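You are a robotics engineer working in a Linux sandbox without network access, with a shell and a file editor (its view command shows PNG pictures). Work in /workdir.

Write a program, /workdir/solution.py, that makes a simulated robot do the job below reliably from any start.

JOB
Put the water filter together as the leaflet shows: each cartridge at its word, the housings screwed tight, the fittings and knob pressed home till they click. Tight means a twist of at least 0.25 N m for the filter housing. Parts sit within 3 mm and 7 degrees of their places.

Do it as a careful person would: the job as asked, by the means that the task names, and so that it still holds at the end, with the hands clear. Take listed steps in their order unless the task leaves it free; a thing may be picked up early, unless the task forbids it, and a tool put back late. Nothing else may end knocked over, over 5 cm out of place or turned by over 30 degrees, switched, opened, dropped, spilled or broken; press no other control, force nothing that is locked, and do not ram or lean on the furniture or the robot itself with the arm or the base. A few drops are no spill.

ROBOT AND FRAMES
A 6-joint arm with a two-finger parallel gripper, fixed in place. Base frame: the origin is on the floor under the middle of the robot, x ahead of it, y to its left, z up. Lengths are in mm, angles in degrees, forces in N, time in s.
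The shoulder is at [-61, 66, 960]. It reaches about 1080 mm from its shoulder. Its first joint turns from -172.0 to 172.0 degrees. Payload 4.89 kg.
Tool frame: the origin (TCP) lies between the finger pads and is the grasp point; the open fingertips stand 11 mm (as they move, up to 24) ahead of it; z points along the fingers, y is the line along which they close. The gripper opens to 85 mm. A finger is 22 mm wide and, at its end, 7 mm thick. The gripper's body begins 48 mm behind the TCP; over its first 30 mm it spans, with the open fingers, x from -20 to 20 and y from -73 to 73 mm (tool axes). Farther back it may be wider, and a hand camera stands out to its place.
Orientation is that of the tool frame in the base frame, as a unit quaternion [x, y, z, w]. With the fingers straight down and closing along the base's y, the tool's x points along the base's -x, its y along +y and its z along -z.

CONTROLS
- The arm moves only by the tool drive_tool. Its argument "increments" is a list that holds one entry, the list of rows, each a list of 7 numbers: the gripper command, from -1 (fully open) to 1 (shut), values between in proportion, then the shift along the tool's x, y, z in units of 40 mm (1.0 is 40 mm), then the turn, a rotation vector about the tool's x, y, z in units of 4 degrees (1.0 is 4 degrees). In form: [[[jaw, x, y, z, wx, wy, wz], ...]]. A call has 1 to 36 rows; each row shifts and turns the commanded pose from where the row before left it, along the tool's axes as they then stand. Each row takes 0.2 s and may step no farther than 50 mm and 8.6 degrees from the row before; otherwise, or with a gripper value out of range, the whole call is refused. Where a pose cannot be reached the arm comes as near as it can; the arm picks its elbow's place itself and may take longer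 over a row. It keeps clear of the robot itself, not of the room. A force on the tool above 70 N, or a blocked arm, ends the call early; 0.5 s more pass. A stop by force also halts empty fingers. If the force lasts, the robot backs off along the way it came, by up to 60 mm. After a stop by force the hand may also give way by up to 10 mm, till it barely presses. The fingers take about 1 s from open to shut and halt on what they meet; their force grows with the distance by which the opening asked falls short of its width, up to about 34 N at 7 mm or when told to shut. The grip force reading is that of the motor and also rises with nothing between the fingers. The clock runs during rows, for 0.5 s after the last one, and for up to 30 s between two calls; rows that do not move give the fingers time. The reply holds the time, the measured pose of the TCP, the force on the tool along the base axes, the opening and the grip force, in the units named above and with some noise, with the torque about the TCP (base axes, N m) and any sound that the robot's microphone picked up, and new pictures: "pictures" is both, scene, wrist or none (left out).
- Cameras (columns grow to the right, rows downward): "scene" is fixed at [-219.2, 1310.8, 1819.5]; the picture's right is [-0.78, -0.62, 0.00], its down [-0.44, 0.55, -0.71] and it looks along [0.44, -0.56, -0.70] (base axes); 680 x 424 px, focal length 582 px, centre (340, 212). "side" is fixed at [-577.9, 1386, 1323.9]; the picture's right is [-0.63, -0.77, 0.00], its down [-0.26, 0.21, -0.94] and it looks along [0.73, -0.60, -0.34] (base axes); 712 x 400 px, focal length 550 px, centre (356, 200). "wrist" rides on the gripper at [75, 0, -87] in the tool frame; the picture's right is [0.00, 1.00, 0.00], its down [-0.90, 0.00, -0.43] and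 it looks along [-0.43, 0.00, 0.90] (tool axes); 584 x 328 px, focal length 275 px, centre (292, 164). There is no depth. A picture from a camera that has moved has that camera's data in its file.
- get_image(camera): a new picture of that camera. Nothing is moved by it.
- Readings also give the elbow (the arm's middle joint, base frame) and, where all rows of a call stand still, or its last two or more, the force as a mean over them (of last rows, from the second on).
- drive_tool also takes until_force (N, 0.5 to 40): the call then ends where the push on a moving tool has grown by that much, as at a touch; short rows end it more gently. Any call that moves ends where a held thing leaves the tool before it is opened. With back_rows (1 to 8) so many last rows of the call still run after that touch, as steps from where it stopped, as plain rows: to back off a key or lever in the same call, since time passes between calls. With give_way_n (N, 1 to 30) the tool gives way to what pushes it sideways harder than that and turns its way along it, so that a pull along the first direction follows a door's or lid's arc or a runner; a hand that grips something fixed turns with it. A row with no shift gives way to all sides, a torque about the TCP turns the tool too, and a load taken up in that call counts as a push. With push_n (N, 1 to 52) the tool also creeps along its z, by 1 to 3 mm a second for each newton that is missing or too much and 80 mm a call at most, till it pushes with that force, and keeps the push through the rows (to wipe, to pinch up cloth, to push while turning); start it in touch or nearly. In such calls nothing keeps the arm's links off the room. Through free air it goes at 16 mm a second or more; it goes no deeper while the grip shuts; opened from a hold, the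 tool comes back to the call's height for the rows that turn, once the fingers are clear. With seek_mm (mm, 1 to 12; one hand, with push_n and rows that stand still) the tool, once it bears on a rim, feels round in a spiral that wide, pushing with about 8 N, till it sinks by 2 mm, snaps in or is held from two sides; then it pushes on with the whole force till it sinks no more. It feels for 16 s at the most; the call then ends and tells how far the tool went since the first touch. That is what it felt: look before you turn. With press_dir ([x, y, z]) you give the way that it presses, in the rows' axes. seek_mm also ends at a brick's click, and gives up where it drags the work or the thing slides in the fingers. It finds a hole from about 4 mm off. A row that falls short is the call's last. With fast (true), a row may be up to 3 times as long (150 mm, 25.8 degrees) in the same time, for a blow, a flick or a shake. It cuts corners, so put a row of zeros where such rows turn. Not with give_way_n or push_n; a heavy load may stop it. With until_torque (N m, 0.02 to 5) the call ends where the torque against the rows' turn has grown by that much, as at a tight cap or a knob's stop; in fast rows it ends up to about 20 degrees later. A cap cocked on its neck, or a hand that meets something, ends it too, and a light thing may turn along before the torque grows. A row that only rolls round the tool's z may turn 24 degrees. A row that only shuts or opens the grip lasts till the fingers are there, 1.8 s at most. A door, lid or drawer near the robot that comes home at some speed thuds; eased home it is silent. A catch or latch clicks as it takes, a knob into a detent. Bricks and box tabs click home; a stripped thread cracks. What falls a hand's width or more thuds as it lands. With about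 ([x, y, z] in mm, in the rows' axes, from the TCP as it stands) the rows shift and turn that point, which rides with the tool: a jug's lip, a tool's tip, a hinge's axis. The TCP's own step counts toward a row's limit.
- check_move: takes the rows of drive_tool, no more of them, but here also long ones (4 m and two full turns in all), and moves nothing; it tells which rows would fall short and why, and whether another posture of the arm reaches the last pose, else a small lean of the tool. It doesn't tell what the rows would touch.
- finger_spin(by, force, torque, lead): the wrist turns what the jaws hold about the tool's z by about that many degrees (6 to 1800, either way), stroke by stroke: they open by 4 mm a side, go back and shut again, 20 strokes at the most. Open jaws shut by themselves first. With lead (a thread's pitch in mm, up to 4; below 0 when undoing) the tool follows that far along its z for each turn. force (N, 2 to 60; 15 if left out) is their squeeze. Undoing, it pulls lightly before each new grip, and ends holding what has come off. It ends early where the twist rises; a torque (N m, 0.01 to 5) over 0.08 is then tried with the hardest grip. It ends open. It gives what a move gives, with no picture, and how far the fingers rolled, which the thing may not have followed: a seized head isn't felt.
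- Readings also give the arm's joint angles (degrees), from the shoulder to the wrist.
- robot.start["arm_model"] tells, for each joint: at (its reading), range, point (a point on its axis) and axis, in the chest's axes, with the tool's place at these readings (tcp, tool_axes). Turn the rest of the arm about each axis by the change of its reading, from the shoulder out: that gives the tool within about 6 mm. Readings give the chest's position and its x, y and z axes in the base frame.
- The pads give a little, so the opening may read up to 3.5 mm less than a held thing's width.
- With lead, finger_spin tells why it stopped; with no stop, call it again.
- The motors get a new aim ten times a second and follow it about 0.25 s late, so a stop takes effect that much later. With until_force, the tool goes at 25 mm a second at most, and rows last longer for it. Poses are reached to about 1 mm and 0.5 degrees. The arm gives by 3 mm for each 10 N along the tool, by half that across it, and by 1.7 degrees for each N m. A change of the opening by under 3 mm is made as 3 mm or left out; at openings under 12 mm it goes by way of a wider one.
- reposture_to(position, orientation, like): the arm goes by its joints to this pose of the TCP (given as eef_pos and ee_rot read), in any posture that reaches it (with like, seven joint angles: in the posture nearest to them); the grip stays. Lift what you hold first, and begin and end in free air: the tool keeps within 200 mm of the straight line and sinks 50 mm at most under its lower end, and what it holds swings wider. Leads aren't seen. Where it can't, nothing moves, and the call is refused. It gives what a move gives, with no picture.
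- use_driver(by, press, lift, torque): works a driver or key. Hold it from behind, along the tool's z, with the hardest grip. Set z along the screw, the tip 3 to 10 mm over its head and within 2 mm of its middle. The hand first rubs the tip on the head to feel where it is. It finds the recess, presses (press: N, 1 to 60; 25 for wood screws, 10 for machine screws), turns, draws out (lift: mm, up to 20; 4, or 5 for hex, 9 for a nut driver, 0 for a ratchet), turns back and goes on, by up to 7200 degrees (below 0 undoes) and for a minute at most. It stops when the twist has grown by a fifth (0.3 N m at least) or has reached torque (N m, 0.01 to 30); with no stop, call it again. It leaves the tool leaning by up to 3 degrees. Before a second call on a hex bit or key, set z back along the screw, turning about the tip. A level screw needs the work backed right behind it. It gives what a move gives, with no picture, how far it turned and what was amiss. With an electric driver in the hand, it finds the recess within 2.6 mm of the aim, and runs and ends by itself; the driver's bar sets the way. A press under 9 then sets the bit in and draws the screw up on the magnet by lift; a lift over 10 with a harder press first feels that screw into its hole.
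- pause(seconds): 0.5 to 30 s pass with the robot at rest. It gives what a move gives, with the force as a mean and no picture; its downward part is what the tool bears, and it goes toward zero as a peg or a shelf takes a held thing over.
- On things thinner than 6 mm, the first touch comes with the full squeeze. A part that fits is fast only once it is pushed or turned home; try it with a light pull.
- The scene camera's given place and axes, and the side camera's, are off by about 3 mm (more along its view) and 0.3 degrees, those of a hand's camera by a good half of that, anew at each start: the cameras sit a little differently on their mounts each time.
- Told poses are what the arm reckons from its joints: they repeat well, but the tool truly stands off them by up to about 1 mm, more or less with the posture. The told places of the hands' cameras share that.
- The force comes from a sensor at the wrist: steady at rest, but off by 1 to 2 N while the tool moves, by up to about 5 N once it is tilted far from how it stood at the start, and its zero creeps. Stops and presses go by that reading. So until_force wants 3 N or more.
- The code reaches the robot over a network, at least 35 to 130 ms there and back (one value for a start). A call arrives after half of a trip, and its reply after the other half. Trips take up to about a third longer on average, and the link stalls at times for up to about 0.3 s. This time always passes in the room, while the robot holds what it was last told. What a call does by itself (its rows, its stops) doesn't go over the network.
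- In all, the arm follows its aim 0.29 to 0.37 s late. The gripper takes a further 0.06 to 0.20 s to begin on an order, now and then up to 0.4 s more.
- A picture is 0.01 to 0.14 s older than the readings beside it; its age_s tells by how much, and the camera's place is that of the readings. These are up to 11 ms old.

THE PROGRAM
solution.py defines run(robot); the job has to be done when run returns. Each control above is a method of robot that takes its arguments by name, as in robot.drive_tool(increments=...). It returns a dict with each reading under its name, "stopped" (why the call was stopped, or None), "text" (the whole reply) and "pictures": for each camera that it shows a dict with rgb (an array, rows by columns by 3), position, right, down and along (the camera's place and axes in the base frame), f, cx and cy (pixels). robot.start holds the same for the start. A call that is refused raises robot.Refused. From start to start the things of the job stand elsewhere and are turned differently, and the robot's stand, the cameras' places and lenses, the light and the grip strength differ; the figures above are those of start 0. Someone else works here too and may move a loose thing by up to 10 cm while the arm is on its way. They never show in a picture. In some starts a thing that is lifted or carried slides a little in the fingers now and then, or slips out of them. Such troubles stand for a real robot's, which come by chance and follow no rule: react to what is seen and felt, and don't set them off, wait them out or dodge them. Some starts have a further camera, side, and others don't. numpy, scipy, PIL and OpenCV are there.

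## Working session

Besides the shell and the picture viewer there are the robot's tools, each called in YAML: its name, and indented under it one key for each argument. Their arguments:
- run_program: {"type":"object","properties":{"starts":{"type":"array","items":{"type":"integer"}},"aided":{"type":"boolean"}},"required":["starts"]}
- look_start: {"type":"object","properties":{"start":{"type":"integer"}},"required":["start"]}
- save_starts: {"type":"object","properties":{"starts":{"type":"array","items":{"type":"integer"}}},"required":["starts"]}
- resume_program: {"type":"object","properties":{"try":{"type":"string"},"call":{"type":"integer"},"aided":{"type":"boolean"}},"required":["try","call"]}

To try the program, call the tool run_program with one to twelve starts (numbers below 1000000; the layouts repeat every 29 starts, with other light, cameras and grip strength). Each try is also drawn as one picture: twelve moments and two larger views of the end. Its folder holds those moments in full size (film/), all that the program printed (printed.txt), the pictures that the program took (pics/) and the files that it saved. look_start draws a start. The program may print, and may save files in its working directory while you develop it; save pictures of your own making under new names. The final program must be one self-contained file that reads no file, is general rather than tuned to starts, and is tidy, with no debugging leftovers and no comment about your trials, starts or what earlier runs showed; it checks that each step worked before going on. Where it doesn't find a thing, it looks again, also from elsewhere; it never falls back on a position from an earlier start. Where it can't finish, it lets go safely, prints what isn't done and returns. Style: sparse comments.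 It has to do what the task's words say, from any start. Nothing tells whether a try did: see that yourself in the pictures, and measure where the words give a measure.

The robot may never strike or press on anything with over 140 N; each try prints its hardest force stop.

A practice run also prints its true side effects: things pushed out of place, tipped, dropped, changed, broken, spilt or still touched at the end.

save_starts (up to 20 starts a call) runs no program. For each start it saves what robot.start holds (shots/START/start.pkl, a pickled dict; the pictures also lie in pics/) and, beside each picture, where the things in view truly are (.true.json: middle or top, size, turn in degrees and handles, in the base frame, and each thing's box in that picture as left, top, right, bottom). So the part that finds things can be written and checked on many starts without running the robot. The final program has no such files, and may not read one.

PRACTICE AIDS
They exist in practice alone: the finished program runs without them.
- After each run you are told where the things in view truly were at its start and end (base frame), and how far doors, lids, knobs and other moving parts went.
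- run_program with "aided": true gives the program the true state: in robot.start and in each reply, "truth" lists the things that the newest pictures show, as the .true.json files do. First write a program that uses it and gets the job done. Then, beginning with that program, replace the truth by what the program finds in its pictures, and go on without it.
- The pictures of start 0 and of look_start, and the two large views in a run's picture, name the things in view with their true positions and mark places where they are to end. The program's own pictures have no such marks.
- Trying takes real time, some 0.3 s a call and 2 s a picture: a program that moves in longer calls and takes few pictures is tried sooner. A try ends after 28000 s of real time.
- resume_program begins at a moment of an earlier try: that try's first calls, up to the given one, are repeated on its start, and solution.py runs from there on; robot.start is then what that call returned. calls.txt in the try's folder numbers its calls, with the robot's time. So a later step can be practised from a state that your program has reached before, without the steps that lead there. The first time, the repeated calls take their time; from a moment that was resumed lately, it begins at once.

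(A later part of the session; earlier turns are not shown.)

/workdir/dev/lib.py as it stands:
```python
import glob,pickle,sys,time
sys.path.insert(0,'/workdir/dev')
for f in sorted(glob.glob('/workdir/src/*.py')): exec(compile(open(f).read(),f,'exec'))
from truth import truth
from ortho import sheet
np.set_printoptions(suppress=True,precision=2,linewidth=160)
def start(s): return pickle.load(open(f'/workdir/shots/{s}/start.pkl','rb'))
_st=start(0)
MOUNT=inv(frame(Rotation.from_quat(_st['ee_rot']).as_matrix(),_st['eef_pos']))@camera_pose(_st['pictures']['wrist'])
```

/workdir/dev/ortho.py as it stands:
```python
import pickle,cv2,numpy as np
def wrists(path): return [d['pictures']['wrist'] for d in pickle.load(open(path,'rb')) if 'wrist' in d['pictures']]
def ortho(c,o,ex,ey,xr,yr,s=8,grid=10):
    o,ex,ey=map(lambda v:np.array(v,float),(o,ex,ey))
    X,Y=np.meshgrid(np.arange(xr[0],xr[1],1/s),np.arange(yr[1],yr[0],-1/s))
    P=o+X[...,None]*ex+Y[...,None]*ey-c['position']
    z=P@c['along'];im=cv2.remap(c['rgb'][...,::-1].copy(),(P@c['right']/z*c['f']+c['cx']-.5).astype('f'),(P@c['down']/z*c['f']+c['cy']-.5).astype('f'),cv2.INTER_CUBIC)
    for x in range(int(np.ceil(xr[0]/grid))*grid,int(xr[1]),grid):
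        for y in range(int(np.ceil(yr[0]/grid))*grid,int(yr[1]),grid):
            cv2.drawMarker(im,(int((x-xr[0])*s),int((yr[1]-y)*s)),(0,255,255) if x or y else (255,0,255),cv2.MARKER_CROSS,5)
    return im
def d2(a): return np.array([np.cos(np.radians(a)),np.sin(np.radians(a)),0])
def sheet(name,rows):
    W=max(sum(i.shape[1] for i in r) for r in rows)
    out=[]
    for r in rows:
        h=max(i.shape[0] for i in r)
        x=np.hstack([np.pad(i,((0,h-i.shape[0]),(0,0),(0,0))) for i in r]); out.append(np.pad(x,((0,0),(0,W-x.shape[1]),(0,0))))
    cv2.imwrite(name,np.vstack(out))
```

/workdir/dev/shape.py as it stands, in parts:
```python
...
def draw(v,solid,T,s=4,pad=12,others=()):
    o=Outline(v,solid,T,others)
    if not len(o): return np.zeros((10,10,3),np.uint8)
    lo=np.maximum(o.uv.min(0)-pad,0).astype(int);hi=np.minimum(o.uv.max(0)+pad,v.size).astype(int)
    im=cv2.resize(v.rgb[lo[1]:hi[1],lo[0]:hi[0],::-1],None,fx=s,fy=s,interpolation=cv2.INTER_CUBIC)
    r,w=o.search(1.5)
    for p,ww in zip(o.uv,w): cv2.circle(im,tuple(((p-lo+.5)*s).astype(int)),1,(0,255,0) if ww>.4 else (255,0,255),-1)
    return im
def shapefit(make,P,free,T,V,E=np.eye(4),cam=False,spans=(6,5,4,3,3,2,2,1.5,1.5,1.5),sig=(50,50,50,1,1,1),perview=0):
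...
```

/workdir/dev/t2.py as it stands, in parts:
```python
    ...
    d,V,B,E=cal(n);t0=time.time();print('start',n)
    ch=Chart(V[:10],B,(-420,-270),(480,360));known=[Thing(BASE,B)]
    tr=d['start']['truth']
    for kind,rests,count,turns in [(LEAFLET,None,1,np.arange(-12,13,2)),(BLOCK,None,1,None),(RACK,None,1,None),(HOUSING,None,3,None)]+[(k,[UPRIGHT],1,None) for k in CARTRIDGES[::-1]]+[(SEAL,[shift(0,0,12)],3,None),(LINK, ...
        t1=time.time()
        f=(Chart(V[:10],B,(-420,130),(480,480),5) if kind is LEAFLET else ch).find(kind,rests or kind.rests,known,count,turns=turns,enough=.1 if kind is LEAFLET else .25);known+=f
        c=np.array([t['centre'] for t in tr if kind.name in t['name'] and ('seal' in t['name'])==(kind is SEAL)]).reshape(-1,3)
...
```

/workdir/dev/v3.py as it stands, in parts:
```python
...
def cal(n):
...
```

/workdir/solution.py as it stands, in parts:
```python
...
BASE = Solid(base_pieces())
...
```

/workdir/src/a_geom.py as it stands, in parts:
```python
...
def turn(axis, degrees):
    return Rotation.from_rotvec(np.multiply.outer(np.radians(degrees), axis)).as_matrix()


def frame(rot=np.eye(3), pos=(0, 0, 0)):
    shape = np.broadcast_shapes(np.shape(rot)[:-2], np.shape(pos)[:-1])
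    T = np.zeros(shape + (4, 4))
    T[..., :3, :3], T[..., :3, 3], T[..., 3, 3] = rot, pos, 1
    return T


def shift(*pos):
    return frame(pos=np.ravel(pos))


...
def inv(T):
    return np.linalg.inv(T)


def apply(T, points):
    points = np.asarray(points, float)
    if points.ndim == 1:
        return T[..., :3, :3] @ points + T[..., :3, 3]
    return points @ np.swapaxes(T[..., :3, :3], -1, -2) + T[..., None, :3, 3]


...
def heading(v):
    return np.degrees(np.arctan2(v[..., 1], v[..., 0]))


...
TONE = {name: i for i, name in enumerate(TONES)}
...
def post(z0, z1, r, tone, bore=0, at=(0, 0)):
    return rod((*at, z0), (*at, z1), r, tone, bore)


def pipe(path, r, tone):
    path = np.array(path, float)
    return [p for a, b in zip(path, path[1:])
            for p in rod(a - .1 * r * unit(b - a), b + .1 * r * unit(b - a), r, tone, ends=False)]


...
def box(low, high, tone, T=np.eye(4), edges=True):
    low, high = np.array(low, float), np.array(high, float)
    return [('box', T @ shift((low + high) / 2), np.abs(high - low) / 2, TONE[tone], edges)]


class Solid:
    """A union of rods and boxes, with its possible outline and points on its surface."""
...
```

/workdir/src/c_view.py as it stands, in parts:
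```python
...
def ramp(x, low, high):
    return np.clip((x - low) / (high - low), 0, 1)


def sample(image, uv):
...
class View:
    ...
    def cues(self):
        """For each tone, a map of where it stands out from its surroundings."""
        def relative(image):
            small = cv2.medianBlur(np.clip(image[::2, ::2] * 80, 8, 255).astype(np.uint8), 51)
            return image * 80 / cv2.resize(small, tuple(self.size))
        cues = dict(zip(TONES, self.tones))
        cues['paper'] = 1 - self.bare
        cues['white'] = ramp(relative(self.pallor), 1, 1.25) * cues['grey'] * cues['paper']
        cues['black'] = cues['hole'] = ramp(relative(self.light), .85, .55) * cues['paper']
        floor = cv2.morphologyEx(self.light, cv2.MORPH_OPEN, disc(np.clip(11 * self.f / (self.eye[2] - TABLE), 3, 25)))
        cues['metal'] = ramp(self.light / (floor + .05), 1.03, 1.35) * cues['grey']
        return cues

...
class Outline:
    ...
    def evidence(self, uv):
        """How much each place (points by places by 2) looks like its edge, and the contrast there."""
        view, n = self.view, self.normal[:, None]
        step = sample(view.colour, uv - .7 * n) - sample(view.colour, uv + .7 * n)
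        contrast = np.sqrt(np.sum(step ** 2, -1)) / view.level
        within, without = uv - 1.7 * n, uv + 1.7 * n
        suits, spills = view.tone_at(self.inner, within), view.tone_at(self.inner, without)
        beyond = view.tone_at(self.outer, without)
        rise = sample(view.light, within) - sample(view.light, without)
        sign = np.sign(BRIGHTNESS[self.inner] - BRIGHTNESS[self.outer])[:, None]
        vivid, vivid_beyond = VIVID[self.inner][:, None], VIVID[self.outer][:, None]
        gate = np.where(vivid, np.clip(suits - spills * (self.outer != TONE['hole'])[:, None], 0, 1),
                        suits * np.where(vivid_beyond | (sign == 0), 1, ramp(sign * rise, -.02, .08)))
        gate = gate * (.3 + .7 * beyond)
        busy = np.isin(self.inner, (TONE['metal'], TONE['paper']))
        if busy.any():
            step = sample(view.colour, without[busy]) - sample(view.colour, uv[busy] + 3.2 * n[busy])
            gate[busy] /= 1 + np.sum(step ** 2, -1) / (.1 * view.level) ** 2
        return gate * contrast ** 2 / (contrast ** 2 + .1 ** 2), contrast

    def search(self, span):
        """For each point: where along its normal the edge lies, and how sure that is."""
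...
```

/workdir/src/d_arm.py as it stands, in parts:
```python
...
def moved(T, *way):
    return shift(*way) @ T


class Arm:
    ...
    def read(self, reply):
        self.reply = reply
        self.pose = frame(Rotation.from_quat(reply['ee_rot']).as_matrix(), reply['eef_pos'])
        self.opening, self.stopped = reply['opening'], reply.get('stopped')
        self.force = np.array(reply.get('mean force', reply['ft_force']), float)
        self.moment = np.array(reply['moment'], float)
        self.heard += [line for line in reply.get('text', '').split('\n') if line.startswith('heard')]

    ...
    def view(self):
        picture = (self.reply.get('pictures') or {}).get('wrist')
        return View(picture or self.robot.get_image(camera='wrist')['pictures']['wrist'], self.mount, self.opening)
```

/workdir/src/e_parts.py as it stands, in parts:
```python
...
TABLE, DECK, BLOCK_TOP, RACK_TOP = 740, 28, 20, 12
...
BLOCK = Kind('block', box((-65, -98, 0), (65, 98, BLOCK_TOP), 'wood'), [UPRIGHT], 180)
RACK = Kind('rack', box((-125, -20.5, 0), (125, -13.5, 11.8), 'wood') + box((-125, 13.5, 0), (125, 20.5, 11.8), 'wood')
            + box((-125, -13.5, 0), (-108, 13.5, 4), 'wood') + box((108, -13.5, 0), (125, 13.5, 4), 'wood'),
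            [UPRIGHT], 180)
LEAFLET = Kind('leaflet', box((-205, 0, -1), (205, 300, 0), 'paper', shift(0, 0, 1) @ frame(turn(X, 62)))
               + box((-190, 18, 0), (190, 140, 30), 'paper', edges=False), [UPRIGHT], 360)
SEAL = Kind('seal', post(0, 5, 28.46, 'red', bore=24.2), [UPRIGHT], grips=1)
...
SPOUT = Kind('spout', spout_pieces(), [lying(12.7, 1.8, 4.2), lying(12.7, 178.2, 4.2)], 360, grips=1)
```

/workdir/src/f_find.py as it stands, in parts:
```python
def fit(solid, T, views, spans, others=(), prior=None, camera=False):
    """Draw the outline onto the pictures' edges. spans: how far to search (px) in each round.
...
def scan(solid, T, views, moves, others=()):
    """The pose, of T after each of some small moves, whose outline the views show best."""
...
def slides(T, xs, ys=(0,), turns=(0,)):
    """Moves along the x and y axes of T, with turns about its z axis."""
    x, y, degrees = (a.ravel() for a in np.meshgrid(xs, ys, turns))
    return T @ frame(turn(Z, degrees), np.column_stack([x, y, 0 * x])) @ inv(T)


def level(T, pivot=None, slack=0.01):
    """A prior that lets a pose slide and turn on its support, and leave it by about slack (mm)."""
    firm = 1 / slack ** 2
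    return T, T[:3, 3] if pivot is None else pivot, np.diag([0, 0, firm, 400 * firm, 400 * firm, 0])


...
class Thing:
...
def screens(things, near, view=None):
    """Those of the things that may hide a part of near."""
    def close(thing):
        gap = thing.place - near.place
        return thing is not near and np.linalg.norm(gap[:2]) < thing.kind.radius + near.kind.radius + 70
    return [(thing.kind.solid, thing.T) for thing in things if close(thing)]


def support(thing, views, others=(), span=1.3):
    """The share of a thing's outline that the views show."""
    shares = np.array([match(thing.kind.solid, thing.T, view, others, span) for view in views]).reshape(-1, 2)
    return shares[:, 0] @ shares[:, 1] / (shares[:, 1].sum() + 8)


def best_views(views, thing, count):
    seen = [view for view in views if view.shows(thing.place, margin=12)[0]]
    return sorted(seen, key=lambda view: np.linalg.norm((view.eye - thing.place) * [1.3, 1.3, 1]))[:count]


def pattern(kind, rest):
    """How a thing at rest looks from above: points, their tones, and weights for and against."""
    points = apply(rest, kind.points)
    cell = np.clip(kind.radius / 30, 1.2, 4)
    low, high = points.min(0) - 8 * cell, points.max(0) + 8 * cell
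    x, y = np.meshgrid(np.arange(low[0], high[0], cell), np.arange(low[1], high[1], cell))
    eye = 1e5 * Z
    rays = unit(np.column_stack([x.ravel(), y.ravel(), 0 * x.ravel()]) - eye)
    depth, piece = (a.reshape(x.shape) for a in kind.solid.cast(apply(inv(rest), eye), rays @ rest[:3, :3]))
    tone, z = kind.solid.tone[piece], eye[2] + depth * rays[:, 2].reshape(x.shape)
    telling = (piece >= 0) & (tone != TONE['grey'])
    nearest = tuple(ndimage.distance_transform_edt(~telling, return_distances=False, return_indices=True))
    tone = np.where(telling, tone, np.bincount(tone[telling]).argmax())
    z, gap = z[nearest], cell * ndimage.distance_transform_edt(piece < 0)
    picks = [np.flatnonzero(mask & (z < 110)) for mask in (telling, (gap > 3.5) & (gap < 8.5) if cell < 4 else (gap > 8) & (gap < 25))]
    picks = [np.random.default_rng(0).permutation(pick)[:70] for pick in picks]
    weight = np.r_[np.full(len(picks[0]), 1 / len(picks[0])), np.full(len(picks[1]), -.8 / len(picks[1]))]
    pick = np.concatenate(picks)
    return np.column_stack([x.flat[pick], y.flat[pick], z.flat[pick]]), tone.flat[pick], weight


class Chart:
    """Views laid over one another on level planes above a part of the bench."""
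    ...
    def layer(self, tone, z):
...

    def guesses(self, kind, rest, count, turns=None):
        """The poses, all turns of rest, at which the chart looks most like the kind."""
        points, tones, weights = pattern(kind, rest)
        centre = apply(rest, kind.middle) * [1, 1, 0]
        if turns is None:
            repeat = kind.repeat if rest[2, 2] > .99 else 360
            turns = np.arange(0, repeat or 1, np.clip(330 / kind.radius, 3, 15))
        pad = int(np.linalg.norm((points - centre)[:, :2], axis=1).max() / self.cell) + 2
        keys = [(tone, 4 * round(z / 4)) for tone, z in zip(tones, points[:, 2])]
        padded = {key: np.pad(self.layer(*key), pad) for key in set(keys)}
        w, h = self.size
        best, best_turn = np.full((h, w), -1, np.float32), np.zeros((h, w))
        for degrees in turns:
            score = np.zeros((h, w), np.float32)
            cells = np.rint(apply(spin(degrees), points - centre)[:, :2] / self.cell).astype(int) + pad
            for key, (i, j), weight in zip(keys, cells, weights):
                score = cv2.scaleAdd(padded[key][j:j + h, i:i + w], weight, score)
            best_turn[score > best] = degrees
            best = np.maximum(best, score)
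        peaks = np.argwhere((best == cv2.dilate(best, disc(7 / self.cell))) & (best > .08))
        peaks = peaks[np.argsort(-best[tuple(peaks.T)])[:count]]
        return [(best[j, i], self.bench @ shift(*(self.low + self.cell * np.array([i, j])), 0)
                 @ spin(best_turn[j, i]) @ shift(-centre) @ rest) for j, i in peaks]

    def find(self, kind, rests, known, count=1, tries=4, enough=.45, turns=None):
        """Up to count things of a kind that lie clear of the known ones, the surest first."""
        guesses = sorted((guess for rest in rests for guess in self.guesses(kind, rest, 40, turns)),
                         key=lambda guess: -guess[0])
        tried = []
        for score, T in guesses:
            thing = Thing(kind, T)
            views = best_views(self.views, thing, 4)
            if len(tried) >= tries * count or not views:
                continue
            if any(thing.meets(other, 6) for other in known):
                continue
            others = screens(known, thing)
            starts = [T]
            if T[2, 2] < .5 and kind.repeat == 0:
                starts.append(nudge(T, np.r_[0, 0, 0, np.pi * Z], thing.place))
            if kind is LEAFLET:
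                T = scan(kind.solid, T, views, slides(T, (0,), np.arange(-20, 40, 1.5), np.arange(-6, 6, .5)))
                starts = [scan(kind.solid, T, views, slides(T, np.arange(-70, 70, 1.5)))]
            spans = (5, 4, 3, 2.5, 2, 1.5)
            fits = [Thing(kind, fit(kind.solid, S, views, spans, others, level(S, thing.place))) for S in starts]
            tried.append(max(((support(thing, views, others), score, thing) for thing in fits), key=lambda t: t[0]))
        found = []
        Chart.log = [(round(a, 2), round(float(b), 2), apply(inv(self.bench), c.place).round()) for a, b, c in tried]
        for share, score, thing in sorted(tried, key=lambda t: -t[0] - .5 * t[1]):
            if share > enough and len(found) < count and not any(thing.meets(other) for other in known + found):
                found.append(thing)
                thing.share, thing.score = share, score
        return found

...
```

View /workdir/dev/m1.png

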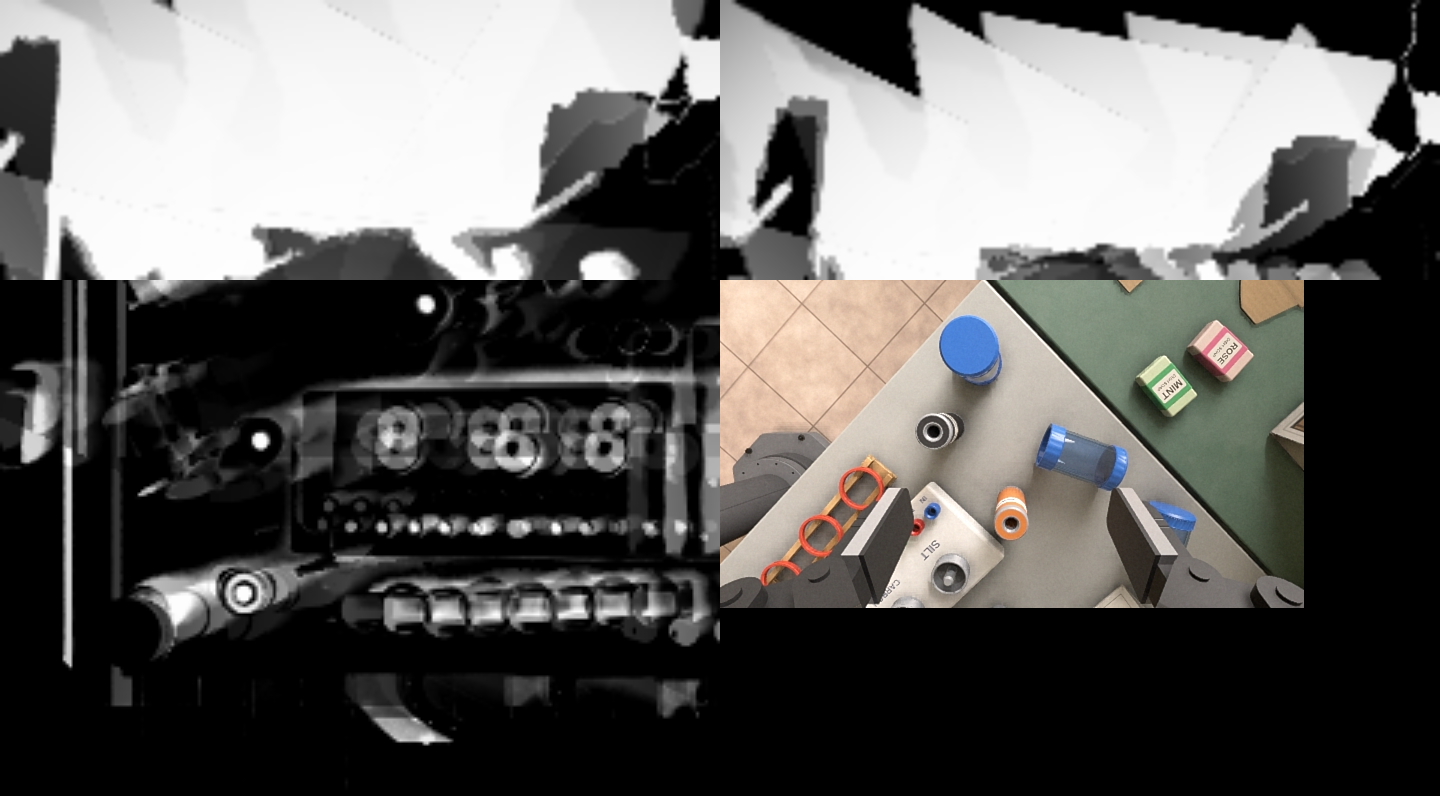

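```bash
cd /workdir && python3 - <<'EOF'
s=open('/workdir/src/c_view.py').read()
s=s.replace("""            gate[busy] /= 1 + np.sum(step ** 2, -1) / (.1 * view.level) ** 2
""","""            gate[busy] /= 1 + np.sum(step ** 2, -1) / (.1 * view.level) ** 2
        if TONE['paper'] in self.inner:
            gate *= .3 + .7 * sample(view.bare, uv + 9 * n)
""")
s=s.replace("""        cues['paper'] = 1 - self.bare
        cues['white'] = ramp(relative(self.pallor), 1, 1.25) * cues['grey'] * cues['paper']
        cues['black'] = cues['hole'] = ramp(relative(self.light), .85, .55) * cues['paper']
""","""        cues['white'] = ramp(relative(self.pallor), 1, 1.25) * cues['grey'] * (1 - self.bare)
        cues['black'] = cues['hole'] = ramp(relative(self.light), .85, .55) * (1 - self.bare)
""")
open('/workdir/src/c_view.py','w').write(s)
s=open('/workdir/src/f_find.py').read()
s=s.replace("""            if kind is LEAFLET:
                T = scan(kind.solid, T, views, slides(T, (0,), np.arange(-20, 40, 1.5), np.arange(-6, 6, .5)))
                starts = [scan(kind.solid, T, views, slides(T, np.arange(-70, 70, 1.5)))]
            spans = (5, 4, 3, 2.5, 2, 1.5)
            fits = [Thing(kind, fit(kind.solid, S, views, spans, others, level(S, thing.place))) for S in starts]
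""","""            fits = [settle(Thing(kind, S), views, others) for S in starts]
""")
s=s.replace("""def pattern(""","""def settle(thing, views, others=(), slack=.01, reach=4):
    \"\"\"The thing with its pose fitted to views in which it may be off by about reach (mm).\"\"\"
    solid, T = thing.kind.solid, thing.T
    steps = np.linspace(-reach, reach, 2 * int(reach / 1.3) + 1)
    T = scan(solid, T, views, slides(np.eye(4), steps, steps), others)
    return Thing(thing.kind, fit(solid, T, views, (3.5, 3, 2.5, 2, 1.5, 1.5), others, level(T, apply(T, thing.kind.middle), slack)))


def find_leaflet(views, bench):
    T = bench @ shift(0, 220, 0)
    for moves in ((0,), np.arange(-75, 110, 1.5), np.arange(-7, 7, .5)), (np.arange(-150, 150, 1.5),):
        T = scan(LEAFLET.solid, T, views, slides(T, *moves))
    leaflet = settle(Thing(LEAFLET, T), views)
    return [leaflet] * (support(leaflet, views) > .15)


def pattern(""")
s=s.replace("""(gap > 3.5) & (gap < 8.5) if cell < 4 else (gap > 8) & (gap < 25))]""","""(gap > 3.5) & (gap < 8.5) | (piece >= 0) & ~telling)]""")
s=s.replace("points.min(0) - 8 * cell, points.max(0) + 8 * cell","points.min(0) - 12, points.max(0) + 12")
s=s.replace("np.flatnonzero(mask & (z < 110))","np.flatnonzero(mask)")
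s=s.replace("np.pad(self.layer(*key), pad)","np.pad(self.layer(*key), pad, 'edge')")
s=s.replace("count=1, tries=4, enough=.45, turns=None","count=1, tries=6, enough=.3, turns=None")
s=s.replace("if len(tried) >= tries * count or not views:","if len(tried) >= tries + 2 * count - 2 or not views:")
s=s.replace("""        tried = []
        for score, T in guesses:
""","""        tried = []
        for score, T in guesses:
            if sum(share > .55 for share, _, _ in tried) >= count and score < .8 * min(t[1] for t in tried if t[0] > .55):
                break
""")
open('/workdir/src/f_find.py','w').write(s)
s=open('/workdir/dev/t2.py').read()
s=s.replace("(LEAFLET,None,1,np.arange(-12,13,2)),","").replace("known=[Thing(BASE,B)]","known=[Thing(BASE,B)]+find_leaflet(V[:10],B);print('  leaflet',round(support(known[-1],V[:10]),2),(inv(B)@known[-1].T)[:2,3].round(),heading(known[-1].T[:3,0]).round(1),round(time.time()-t0,1))")
open('/workdir/dev/t2.py','w').write(s)
EOF
rm -f dev/m1.png; (python3 dev/t2.py "[29,30,33,35,38,45,49]" > /tmp/o1; ) & sleep 30; python3 dev/t2.py "[36,54,41,50,56,43]" ; wait; cat /tmp/o1
```

```text
start 36
start 29Traceback (most recent call last):
  File "/workdir/dev/t2.py", line 9, in <module>
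    ch=Chart(V[:10],B,(-420,-270),(480,360));known=[Thing(BASE,B)]+find_leaflet(V[:10],B);print('  leaflet',round(support(known[-1],V[:10]),2),(inv(B)@known[-1].T)[:2,3].round(),heading(known[-1].T[:3,0]).round(1),round(time.time()-t0,1))
                                                                   ~~~~~~~~~~~~^^^^^^^^^^
  File "/workdir/src/f_find.py", line 148, in find_leaflet
    return [leaflet] * (support(leaflet, views) > .15)
           ~~~~~~~~~~^~~~~~~~~~~~~~~~~~~~~~~~~~~~~~~~~
TypeError: can't multiply sequence by non-int of type 'numpy.bool'
Traceback (most recent call last):
  File "/workdir/dev/t2.py", line 9, in <module>
    ch=Chart(V[:10],B,(-420,-270),(480,360));known=[Thing(BASE,B)]+find_leaflet(V[:10],B);print('  leaflet',round(support(known[-1],V[:10]),2),(inv(B)@known[-1].T)[:2,3].round(),heading(known[-1].T[:3,0]).round(1),round(time.time()-t0,1))
                                                                   ~~~~~~~~~~~~^^^^^^^^^^
  File "/workdir/src/f_find.py", line 148, in find_leaflet
    return [leaflet] * (support(leaflet, views) > .15)
           ~~~~~~~~~~^~~~~~~~~~~~~~~~~~~~~~~~~~~~~~~~~
TypeError: can't multiply sequence by non-int of type 'numpy.bool'
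```

```bash
cd /workdir && sed -i 's/    return \[leaflet\] \* (support(leaflet, views) > .15)/    return [leaflet] if support(leaflet, views) > .15 else []/' src/f_find.py
rm -f dev/m1.png; (python3 dev/t2.py "[29,30,33,35,38,45,49]" > /tmp/o1; ) & sleep 30; python3 dev/t2.py "[36,54,41,50,56,43]" ; wait; cat /tmp/o1
```

```text
start 36
  leaflet 0.48 [-57. 216.] -91.5 1.8
time 15.614869356155396
start 54
  leaflet 0.22 [ 29. 205.] -176.7 1.3
time 14.105302095413208
start 41
  leaflet 0.24 [  7. 196.] -178.3 1.4
time 13.200956583023071
start 50
  leaflet 0.44 [ -5. 202.] 180.0 1.2
   housing [(0.63, 0.76), (0.61, 0.62), (0.37, 0.74)] [1.5, 1.3, 1.4] other [0.09, 0.08] 3.6 
   spout [(0.5, 0.44)] [4.3] other [0.3, 0.29] 2.3 BAD
time 16.31977081298828
start 56
  leaflet 0.4 [ 19. 210.] 178.5 1.4
   spout [(0.41, 0.44)] [240.8] other [0.3, 0.29] 2.3 BAD
time 13.806800365447998
start 43
  leaflet 0.48 [-50. 221.] 178.4 0.9
   knob [(0.43, 0.57)] [None] other [0.34, 0.33] 0.5 
   spout [(0.44, 0.51)] [1.6] other [0.4, 0.26] 1.8 
time 14.37507152557373
start 29
  leaflet 0.4 [ -4. 195.] -88.1 1.8
time 16.449632167816162
start 30
  leaflet 0.32 [ 48. 218.] -179.5 1.0
   mineral cartridge [(0.43, 0.68)] [0.7] other [0.07, 0.07] 1.6 
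time 17.67578411102295
start 33
  leaflet 0.43 [-60. 220.] -88.7 1.4
time 14.119123220443726
start 35
  leaflet 0.39 [-69. 190.] -174.7 1.6
time 15.759711742401123
start 38
  leaflet 0.54 [ -0. 181.] -178.8 1.5
   rack [(0.44, 0.64)] [None] other [0.38, 0.34] 1.8 
time 15.072405576705933
start 45
  leaflet 0.46 [-11. 220.] 177.6 1.3
   block [] [] other [0.27, 0.21] 1.4 BAD
time 16.14361262321472
start 49
  leaflet 0.3 [-27. 210.] -179.8 1.2
   mineral cartridge [(0.41, 0.61)] [1.0] other [0.07, 0.06] 1.9 
time 12.549372434616089
```

```bash
cd /workdir && cat > dev/t4.py <<'EOF'
from v3 import *
from shape import draw
rows=[]
for n in (45,35,41,54):
    d,V,B,E=cal(n)
    L=find_leaflet(V[:10],B)[0]
    ch=Chart(V[:10],B,(-420,-270),(480,360))
    b=ch.find(BLOCK,BLOCK.rests,[],enough=0)[0];print(Chart.log)
    rows.append([draw(V[i],LEAFLET.solid,L.T,1,300) for i in (4,7)]+[draw(V[2],BLOCK.solid,b.T,1,300)])
sheet('dev/m1.png',rows)
EOF
rm dev/m1.png; python3 dev/t4.py
```

```text
[(np.float64(0.04), 0.67, array([225.,  29.,  10.])), (np.float64(0.04), 0.67, array([235.,  21.,  10.])), (np.float64(0.11), 0.65, array([234.,  -4.,  10.])), (np.float64(0.11), 0.63, array([218.,  -4.,  10.])), (np.float64(0.24), 0.63, array([243.,  64.,  10.])), (np.float64(0.15), 0.62, array([206.,  67.,  10.]))]
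[(np.float64(0.83), 0.76, array([273.,  13.,  10.])), (np.float64(0.06), 0.69, array([262.,  14.,  10.])), (np.float64(0.19), 0.63, array([271., -20.,  10.])), (np.float64(0.07), 0.62, array([257.,  51.,  10.])), (np.float64(0.18), 0.61, array([249., -20.,  10.])), (np.float64(0.1), 0.61, array([287.,  52.,  10.]))]
[(np.float64(0.62), 0.69, array([249.,   9.,  10.])), (np.float64(0.04), 0.69, array([242.,   0.,  10.])), (np.float64(0.65), 0.68, array([249.,   9.,  10.])), (np.float64(0.31), 0.68, array([239.,  10.,  10.])), (np.float64(0.18), 0.64, array([253., -23.,  10.])), (np.float64(0.24), 0.64, array([248.,  43.,  10.]))]
[(np.float64(0.71), 0.73, array([260.,   0.,  10.])), (np.float64(0.23), 0.68, array([245.,   2.,  10.])), (np.float64(0.15), 0.62, array([252., -32.,  10.])), (np.float64(0.28), 0.61, array([258.,  34.,  10.])), (np.float64(0.23), 0.6, array([232.,  38.,  10.])), (np.float64(0.48), 0.58, array([230.,  36.,  10.]))]
```

View /workdir/dev/m1.png

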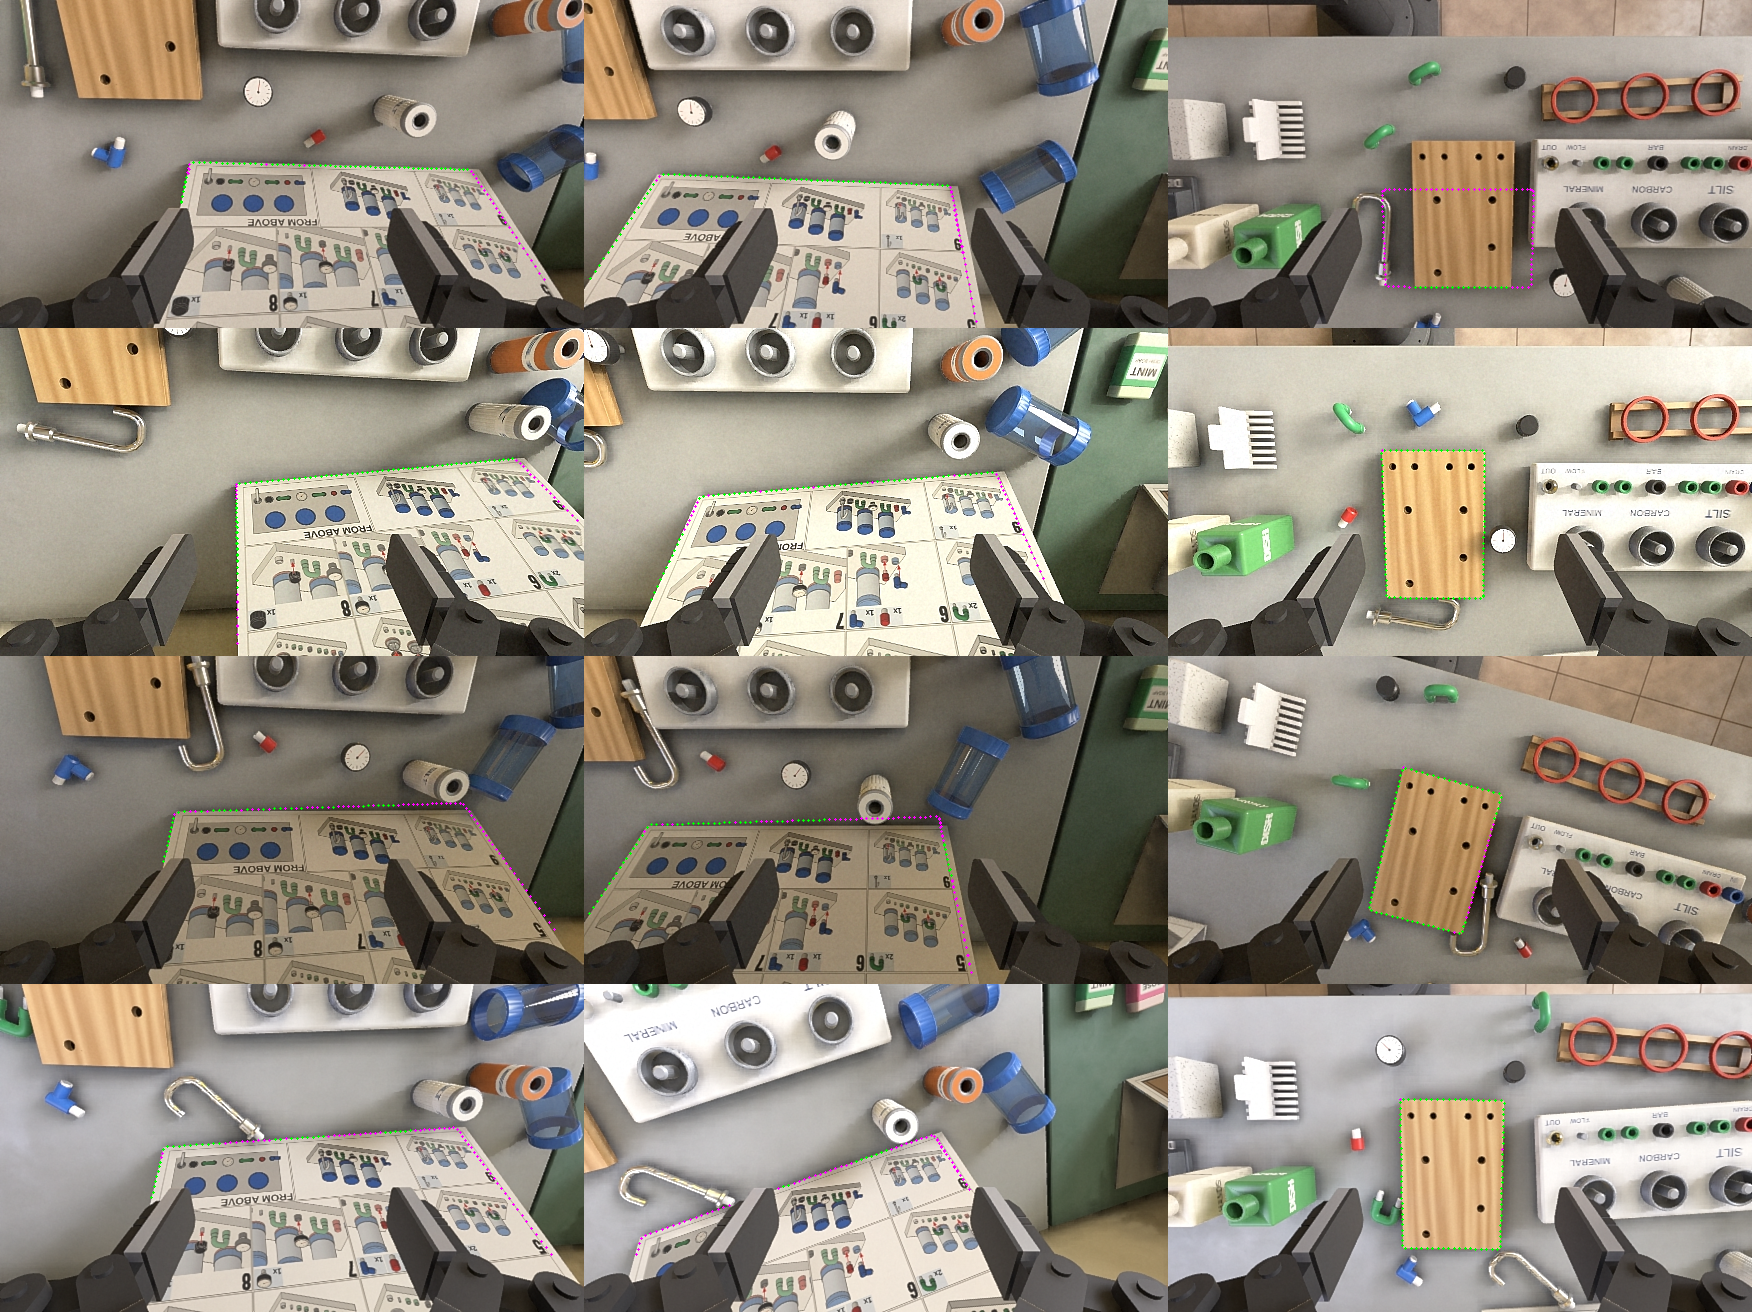

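```bash
cd /workdir && python3 - <<'EOF'
s=open('/workdir/src/e_parts.py').read()
s=s.replace("box((-205, 0, -1), (205, 300, 0)","box((-210, 0, -1), (210, 297, 0)")
open('/workdir/src/e_parts.py','w').write(s)
s=open('/workdir/src/f_find.py').read()
s=s.replace("permutation(pick)[:70]","permutation(pick)[:int(40 + kind.radius * 1.2)]")
s=s.replace("fits = [settle(Thing(kind, S), views, others) for S in starts]","fits = [settle(Thing(kind, S), views, others, slack, max(4, kind.radius / 12)) for S in starts]")
s=s.replace("enough=.3, turns=None","enough=.3, slack=.01").replace("self.guesses(kind, rest, 40, turns)","self.guesses(kind, rest, 40)")
s=s.replace("def guesses(self, kind, rest, count, turns=None):","def guesses(self, kind, rest, count):")
s=s.replace("""        if turns is None:
            repeat = kind.repeat if rest[2, 2] > .99 else 360
            turns = np.arange(0, repeat or 1, np.clip(330 / kind.radius, 3, 15))
""","""        repeat = kind.repeat if rest[2, 2] > .99 else 360
        turns = np.arange(0, repeat or 1, np.clip(330 / kind.radius, 3, 15))
""")
s=s.replace("""def pattern(""","""def odd_rests(kind):
    \"\"\"Poses in which a thing may lie on or lean against others.\"\"\"
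    rests = []
    for rest, (pitch, height) in itertools.product(kind.rests, ((-22, 0), (22, 0), (0, BLOCK_TOP + 4), (0, 42))):
        T = frame(turn(Y, pitch)) @ rest
        if rest[2, 2] < .9 or not pitch or kind is SEAL:
            rests.append(moved(T, (height - apply(T, kind.points)[:, 2].min()) * Z))
    return rests


def pattern(""")
open('/workdir/src/f_find.py','w').write(s)
s=open('/workdir/dev/t2.py').read()
s=s.replace("turns=turns,","")
open('/workdir/dev/t2.py','w').write(s)
EOF
cat > dev/t4.py <<'EOF'
from v3 import *
from shape import draw
rows=[]
for n in (56,50):
    d,V,B,E=cal(n);t0=time.time()
    ch=Chart(V[:10],B,(-420,-270),(480,360));known=[Thing(BASE,B)]+find_leaflet(V[:10],B)
    for k in (BLOCK,RACK): known+=ch.find(k,k.rests,known)
    c=np.array([t for t in d['start']['truth'] if 'spout' in t['name']][0]['centre']);print(apply(inv(B),c))
    b=ch.find(SPOUT,SPOUT.rests+odd_rests(SPOUT),known,enough=0,tries=14,slack=3)[0];print(Chart.log,time.time()-t0)
    vs=best_views(V,b,5)
    rows.append([draw(v,SPOUT.solid,b.T,2,15,screens(known,b)) for v in vs])
    for i in range(2): b=settle(b,vs,screens(known,b),3);print(support(b,vs),apply(inv(B),b.place),b.T[2,:3])
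    rows.append([draw(v,SPOUT.solid,b.T,2,15,screens(known,b)) for v in vs])
sheet('dev/m1.png',rows)
EOF
rm dev/m1.png; python3 dev/t4.py | sed 's/np.float64//g'
```

```text
[151.42 -11.01  28.03]
[((0.3), 0.48, array([157., 188.,  33.])), ((0.21), 0.47, array([161., 176.,  51.])), ((0.42), 0.47, array([165., 225.,  32.])), ((0.31), 0.46, array([172., 213.,  50.])), ((0.43), 0.46, array([164., 228.,  25.])), ((0.3), 0.46, array([137., 218.,  51.])), ((0.0), 0.45, array([131., 321.,  51.])), ((0.42), 0.45, array([133., 228.,  26.])), ((0.35), 0.45, array([161., 192.,  25.])), ((0.0), 0.44, array([128., 358.,  51.])), ((0.4), 0.44, array([137., 225.,  33.])), ((0.3), 0.44, array([162., 188.,  32.])), ((0.0), 0.44, array([ 81., 363.,  33.])), ((0.39), 0.43, array([128., 226.,  33.]))] 16.01120138168335
0.2875879573053163 [163.42 228.96  24.23] [ 0.96 -0.11  0.26]
0.29859942198250605 [163.05 229.07  25.57] [ 0.94 -0.28  0.21]
[ 177.45 -202.48    3.99]
[((0.53), 0.45, array([ 177., -205.,    4.])), ((0.38), 0.44, array([118., 219.,  32.])), ((0.39), 0.43, array([148., 220.,  32.])), ((0.31), 0.43, array([105., 211.,  51.])), ((0.22), 0.42, array([ -4., 184.,   6.])), ((0.25), 0.42, array([  1., 181.,  24.])), ((0.42), 0.42, array([104., 223.,  26.])), ((0.42), 0.42, array([103., 220.,  32.])), ((0.3), 0.42, array([149., 206.,  50.])), ((0.24), 0.42, array([-12., 181.,  26.])), ((0.41), 0.41, array([  4., 218.,  25.])), ((0.32), 0.41, array([ 50., 216.,  27.])), ((0.29), 0.41, array([122., 181.,  33.])), ((0.33), 0.41, array([136., 185.,  25.]))] 16.1983802318573
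0.5741864494909469 [ 176.82 -204.21    3.47] [1.   0.05 0.03]
0.5695035642410906 [ 176.84 -204.24    3.51] [1.   0.05 0.03]
```

View /workdir/dev/m1.png

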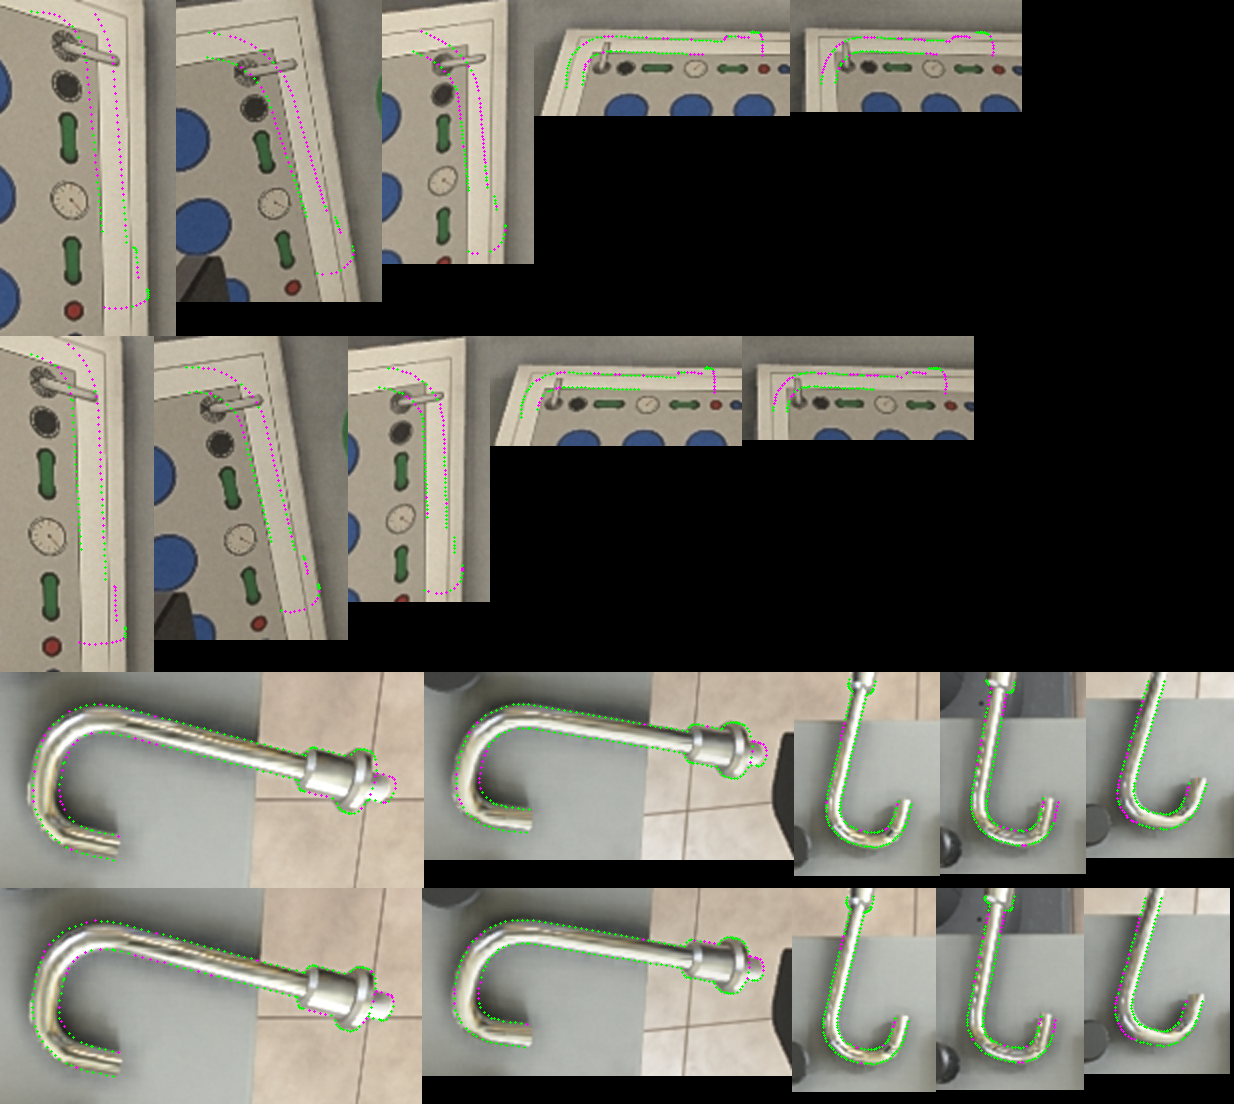

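```bash
cd /workdir && cat > dev/s6.py <<'EOF'
from v3 import *
from shape import draw,shapefit
def spout(sr,sl,fr,fl,cr,cl,r,z0,y1,z1,y2,z2,y3,z3,y4,z4,y5,z5,y6,z6,y7,z7):
    return Solid(post(0,sl,sr,'white')+post(sl,fl,fr,'metal')+post(fl,cl,cr,'metal')+pipe([(0,0,cl),(0,0,z0),(0,-y1,z1),(0,-y2,z2),(0,-y3,z3),(0,-y4,z4),(0,-y5,z5),(0,-y6,z6),(0,-y7,z7)],r,'metal'),1.5)
P0=dict(sr=5,sl=12,fr=11.8,fl=15,cr=8,cl=33,r=4.5,z0=100,y1=2,z1=109,y2=7,z2=117,y3=15,z3=121.5,y4=26,z4=122,y5=37,z5=118,y6=44,z6=108,y7=45,z7=93)
free='sr fr fl cr cl r y1 z2 y2 z3 z4 y5 z5 y6 y7 z7'.split()
Ps=[];ims=[]
for n in (30,33,35,36,41,45,49,54):
    d,V,B,E=cal(n);c=apply(inv(B),[t for t in d['start']['truth'] if 'spout' in t['name']][0]['centre'])
    b=Chart(V[:10],B,c[:2]-60,c[:2]+60).find(SPOUT,SPOUT.rests,[],tries=1)[0]
    vs=best_views(V,b,5)
    P,T,_=shapefit(spout,P0,free,b.T,vs,E=E,spans=(3,3,2,2,2,1.5,1.5,1.5),sig=(5,5,.5,.02,.02,1));Ps.append(list(P.values()))
    print('   rest',T[2,:3],T[2,3]-740)
    ims.append(draw(vs[0],spout(**P),T,2.3))
print(dict(zip(P0,np.median(Ps,0).round(1).tolist())));print(np.std(Ps,0).round(1))
sheet('dev/m1.png',[ims[:4],ims[4:]])
EOF
rm dev/m1.png; python3 dev/s6.py | grep -v "^{'sr': [0-9]\.[0-9][0-9],"
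```

```text
n 922 mad 0.32 pos [  64.43 -686.9   753.01] eul [ 80.06 -85.45 178.12]
   rest [ 1.    0.   -0.08] 13.00753088059264
n 877 mad 0.26 pos [599.1  214.79 752.35] eul [ 105.38  -85.91 -164.97]
   rest [ 1.   -0.02 -0.07] 12.348696471905782
n 856 mad 0.3 pos [ 115.43 -662.97  751.54] eul [ -49.45  -84.72 -144.67]
   rest [ 1.   -0.05 -0.08] 11.537806047947583
n 832 mad 0.29 pos [525.05 363.77 752.11] eul [  38.45  -85.5  -158.82]
   rest [ 1.   -0.03 -0.07] 12.111925983461106
n 806 mad 0.33 pos [ 339.5  -496.17  753.75] eul [ 124.25   86.25 -158.23]
   rest [-1.   -0.02 -0.06] 13.752522184134818
n 763 mad 0.34 pos [ 199.5  -585.41  751.66] eul [  66.31  -85.72 -161.35]
   rest [ 1.   -0.02 -0.07] 11.658806800813068
n 857 mad 0.25 pos [ 175.11 -849.84  751.88] eul [  87.95  -86.49 -178.19]
   rest [ 1.   -0.   -0.06] 11.88182423371984
n 953 mad 0.28 pos [ 418.57 -772.15  752.54] eul [ 120.92  -85.84 -163.33]
   rest [ 1.   -0.02 -0.07] 12.53976288145111
{'sr': 5.0, 'sl': 12.0, 'fr': 11.7, 'fl': 15.5, 'cr': 7.7, 'cl': 32.1, 'r': 4.0, 'z0': 100.0, 'y1': 1.8, 'z1': 109.0, 'y2': 7.3, 'z2': 116.7, 'y3': 15.0, 'z3': 121.1, 'y4': 26.0, 'z4': 122.2, 'y5': 38.9, 'z5': 119.0, 'y6': 44.4, 'z6': 108.0, 'y7': 44.1, 'z7': 93.0}
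[0.1 0.  0.5 0.5 0.1 0.4 0.2 0.  0.4 0.  0.6 0.5 0.  0.6 0.  0.6 0.8 0.7 0.3 0.  0.2 0. ]
```

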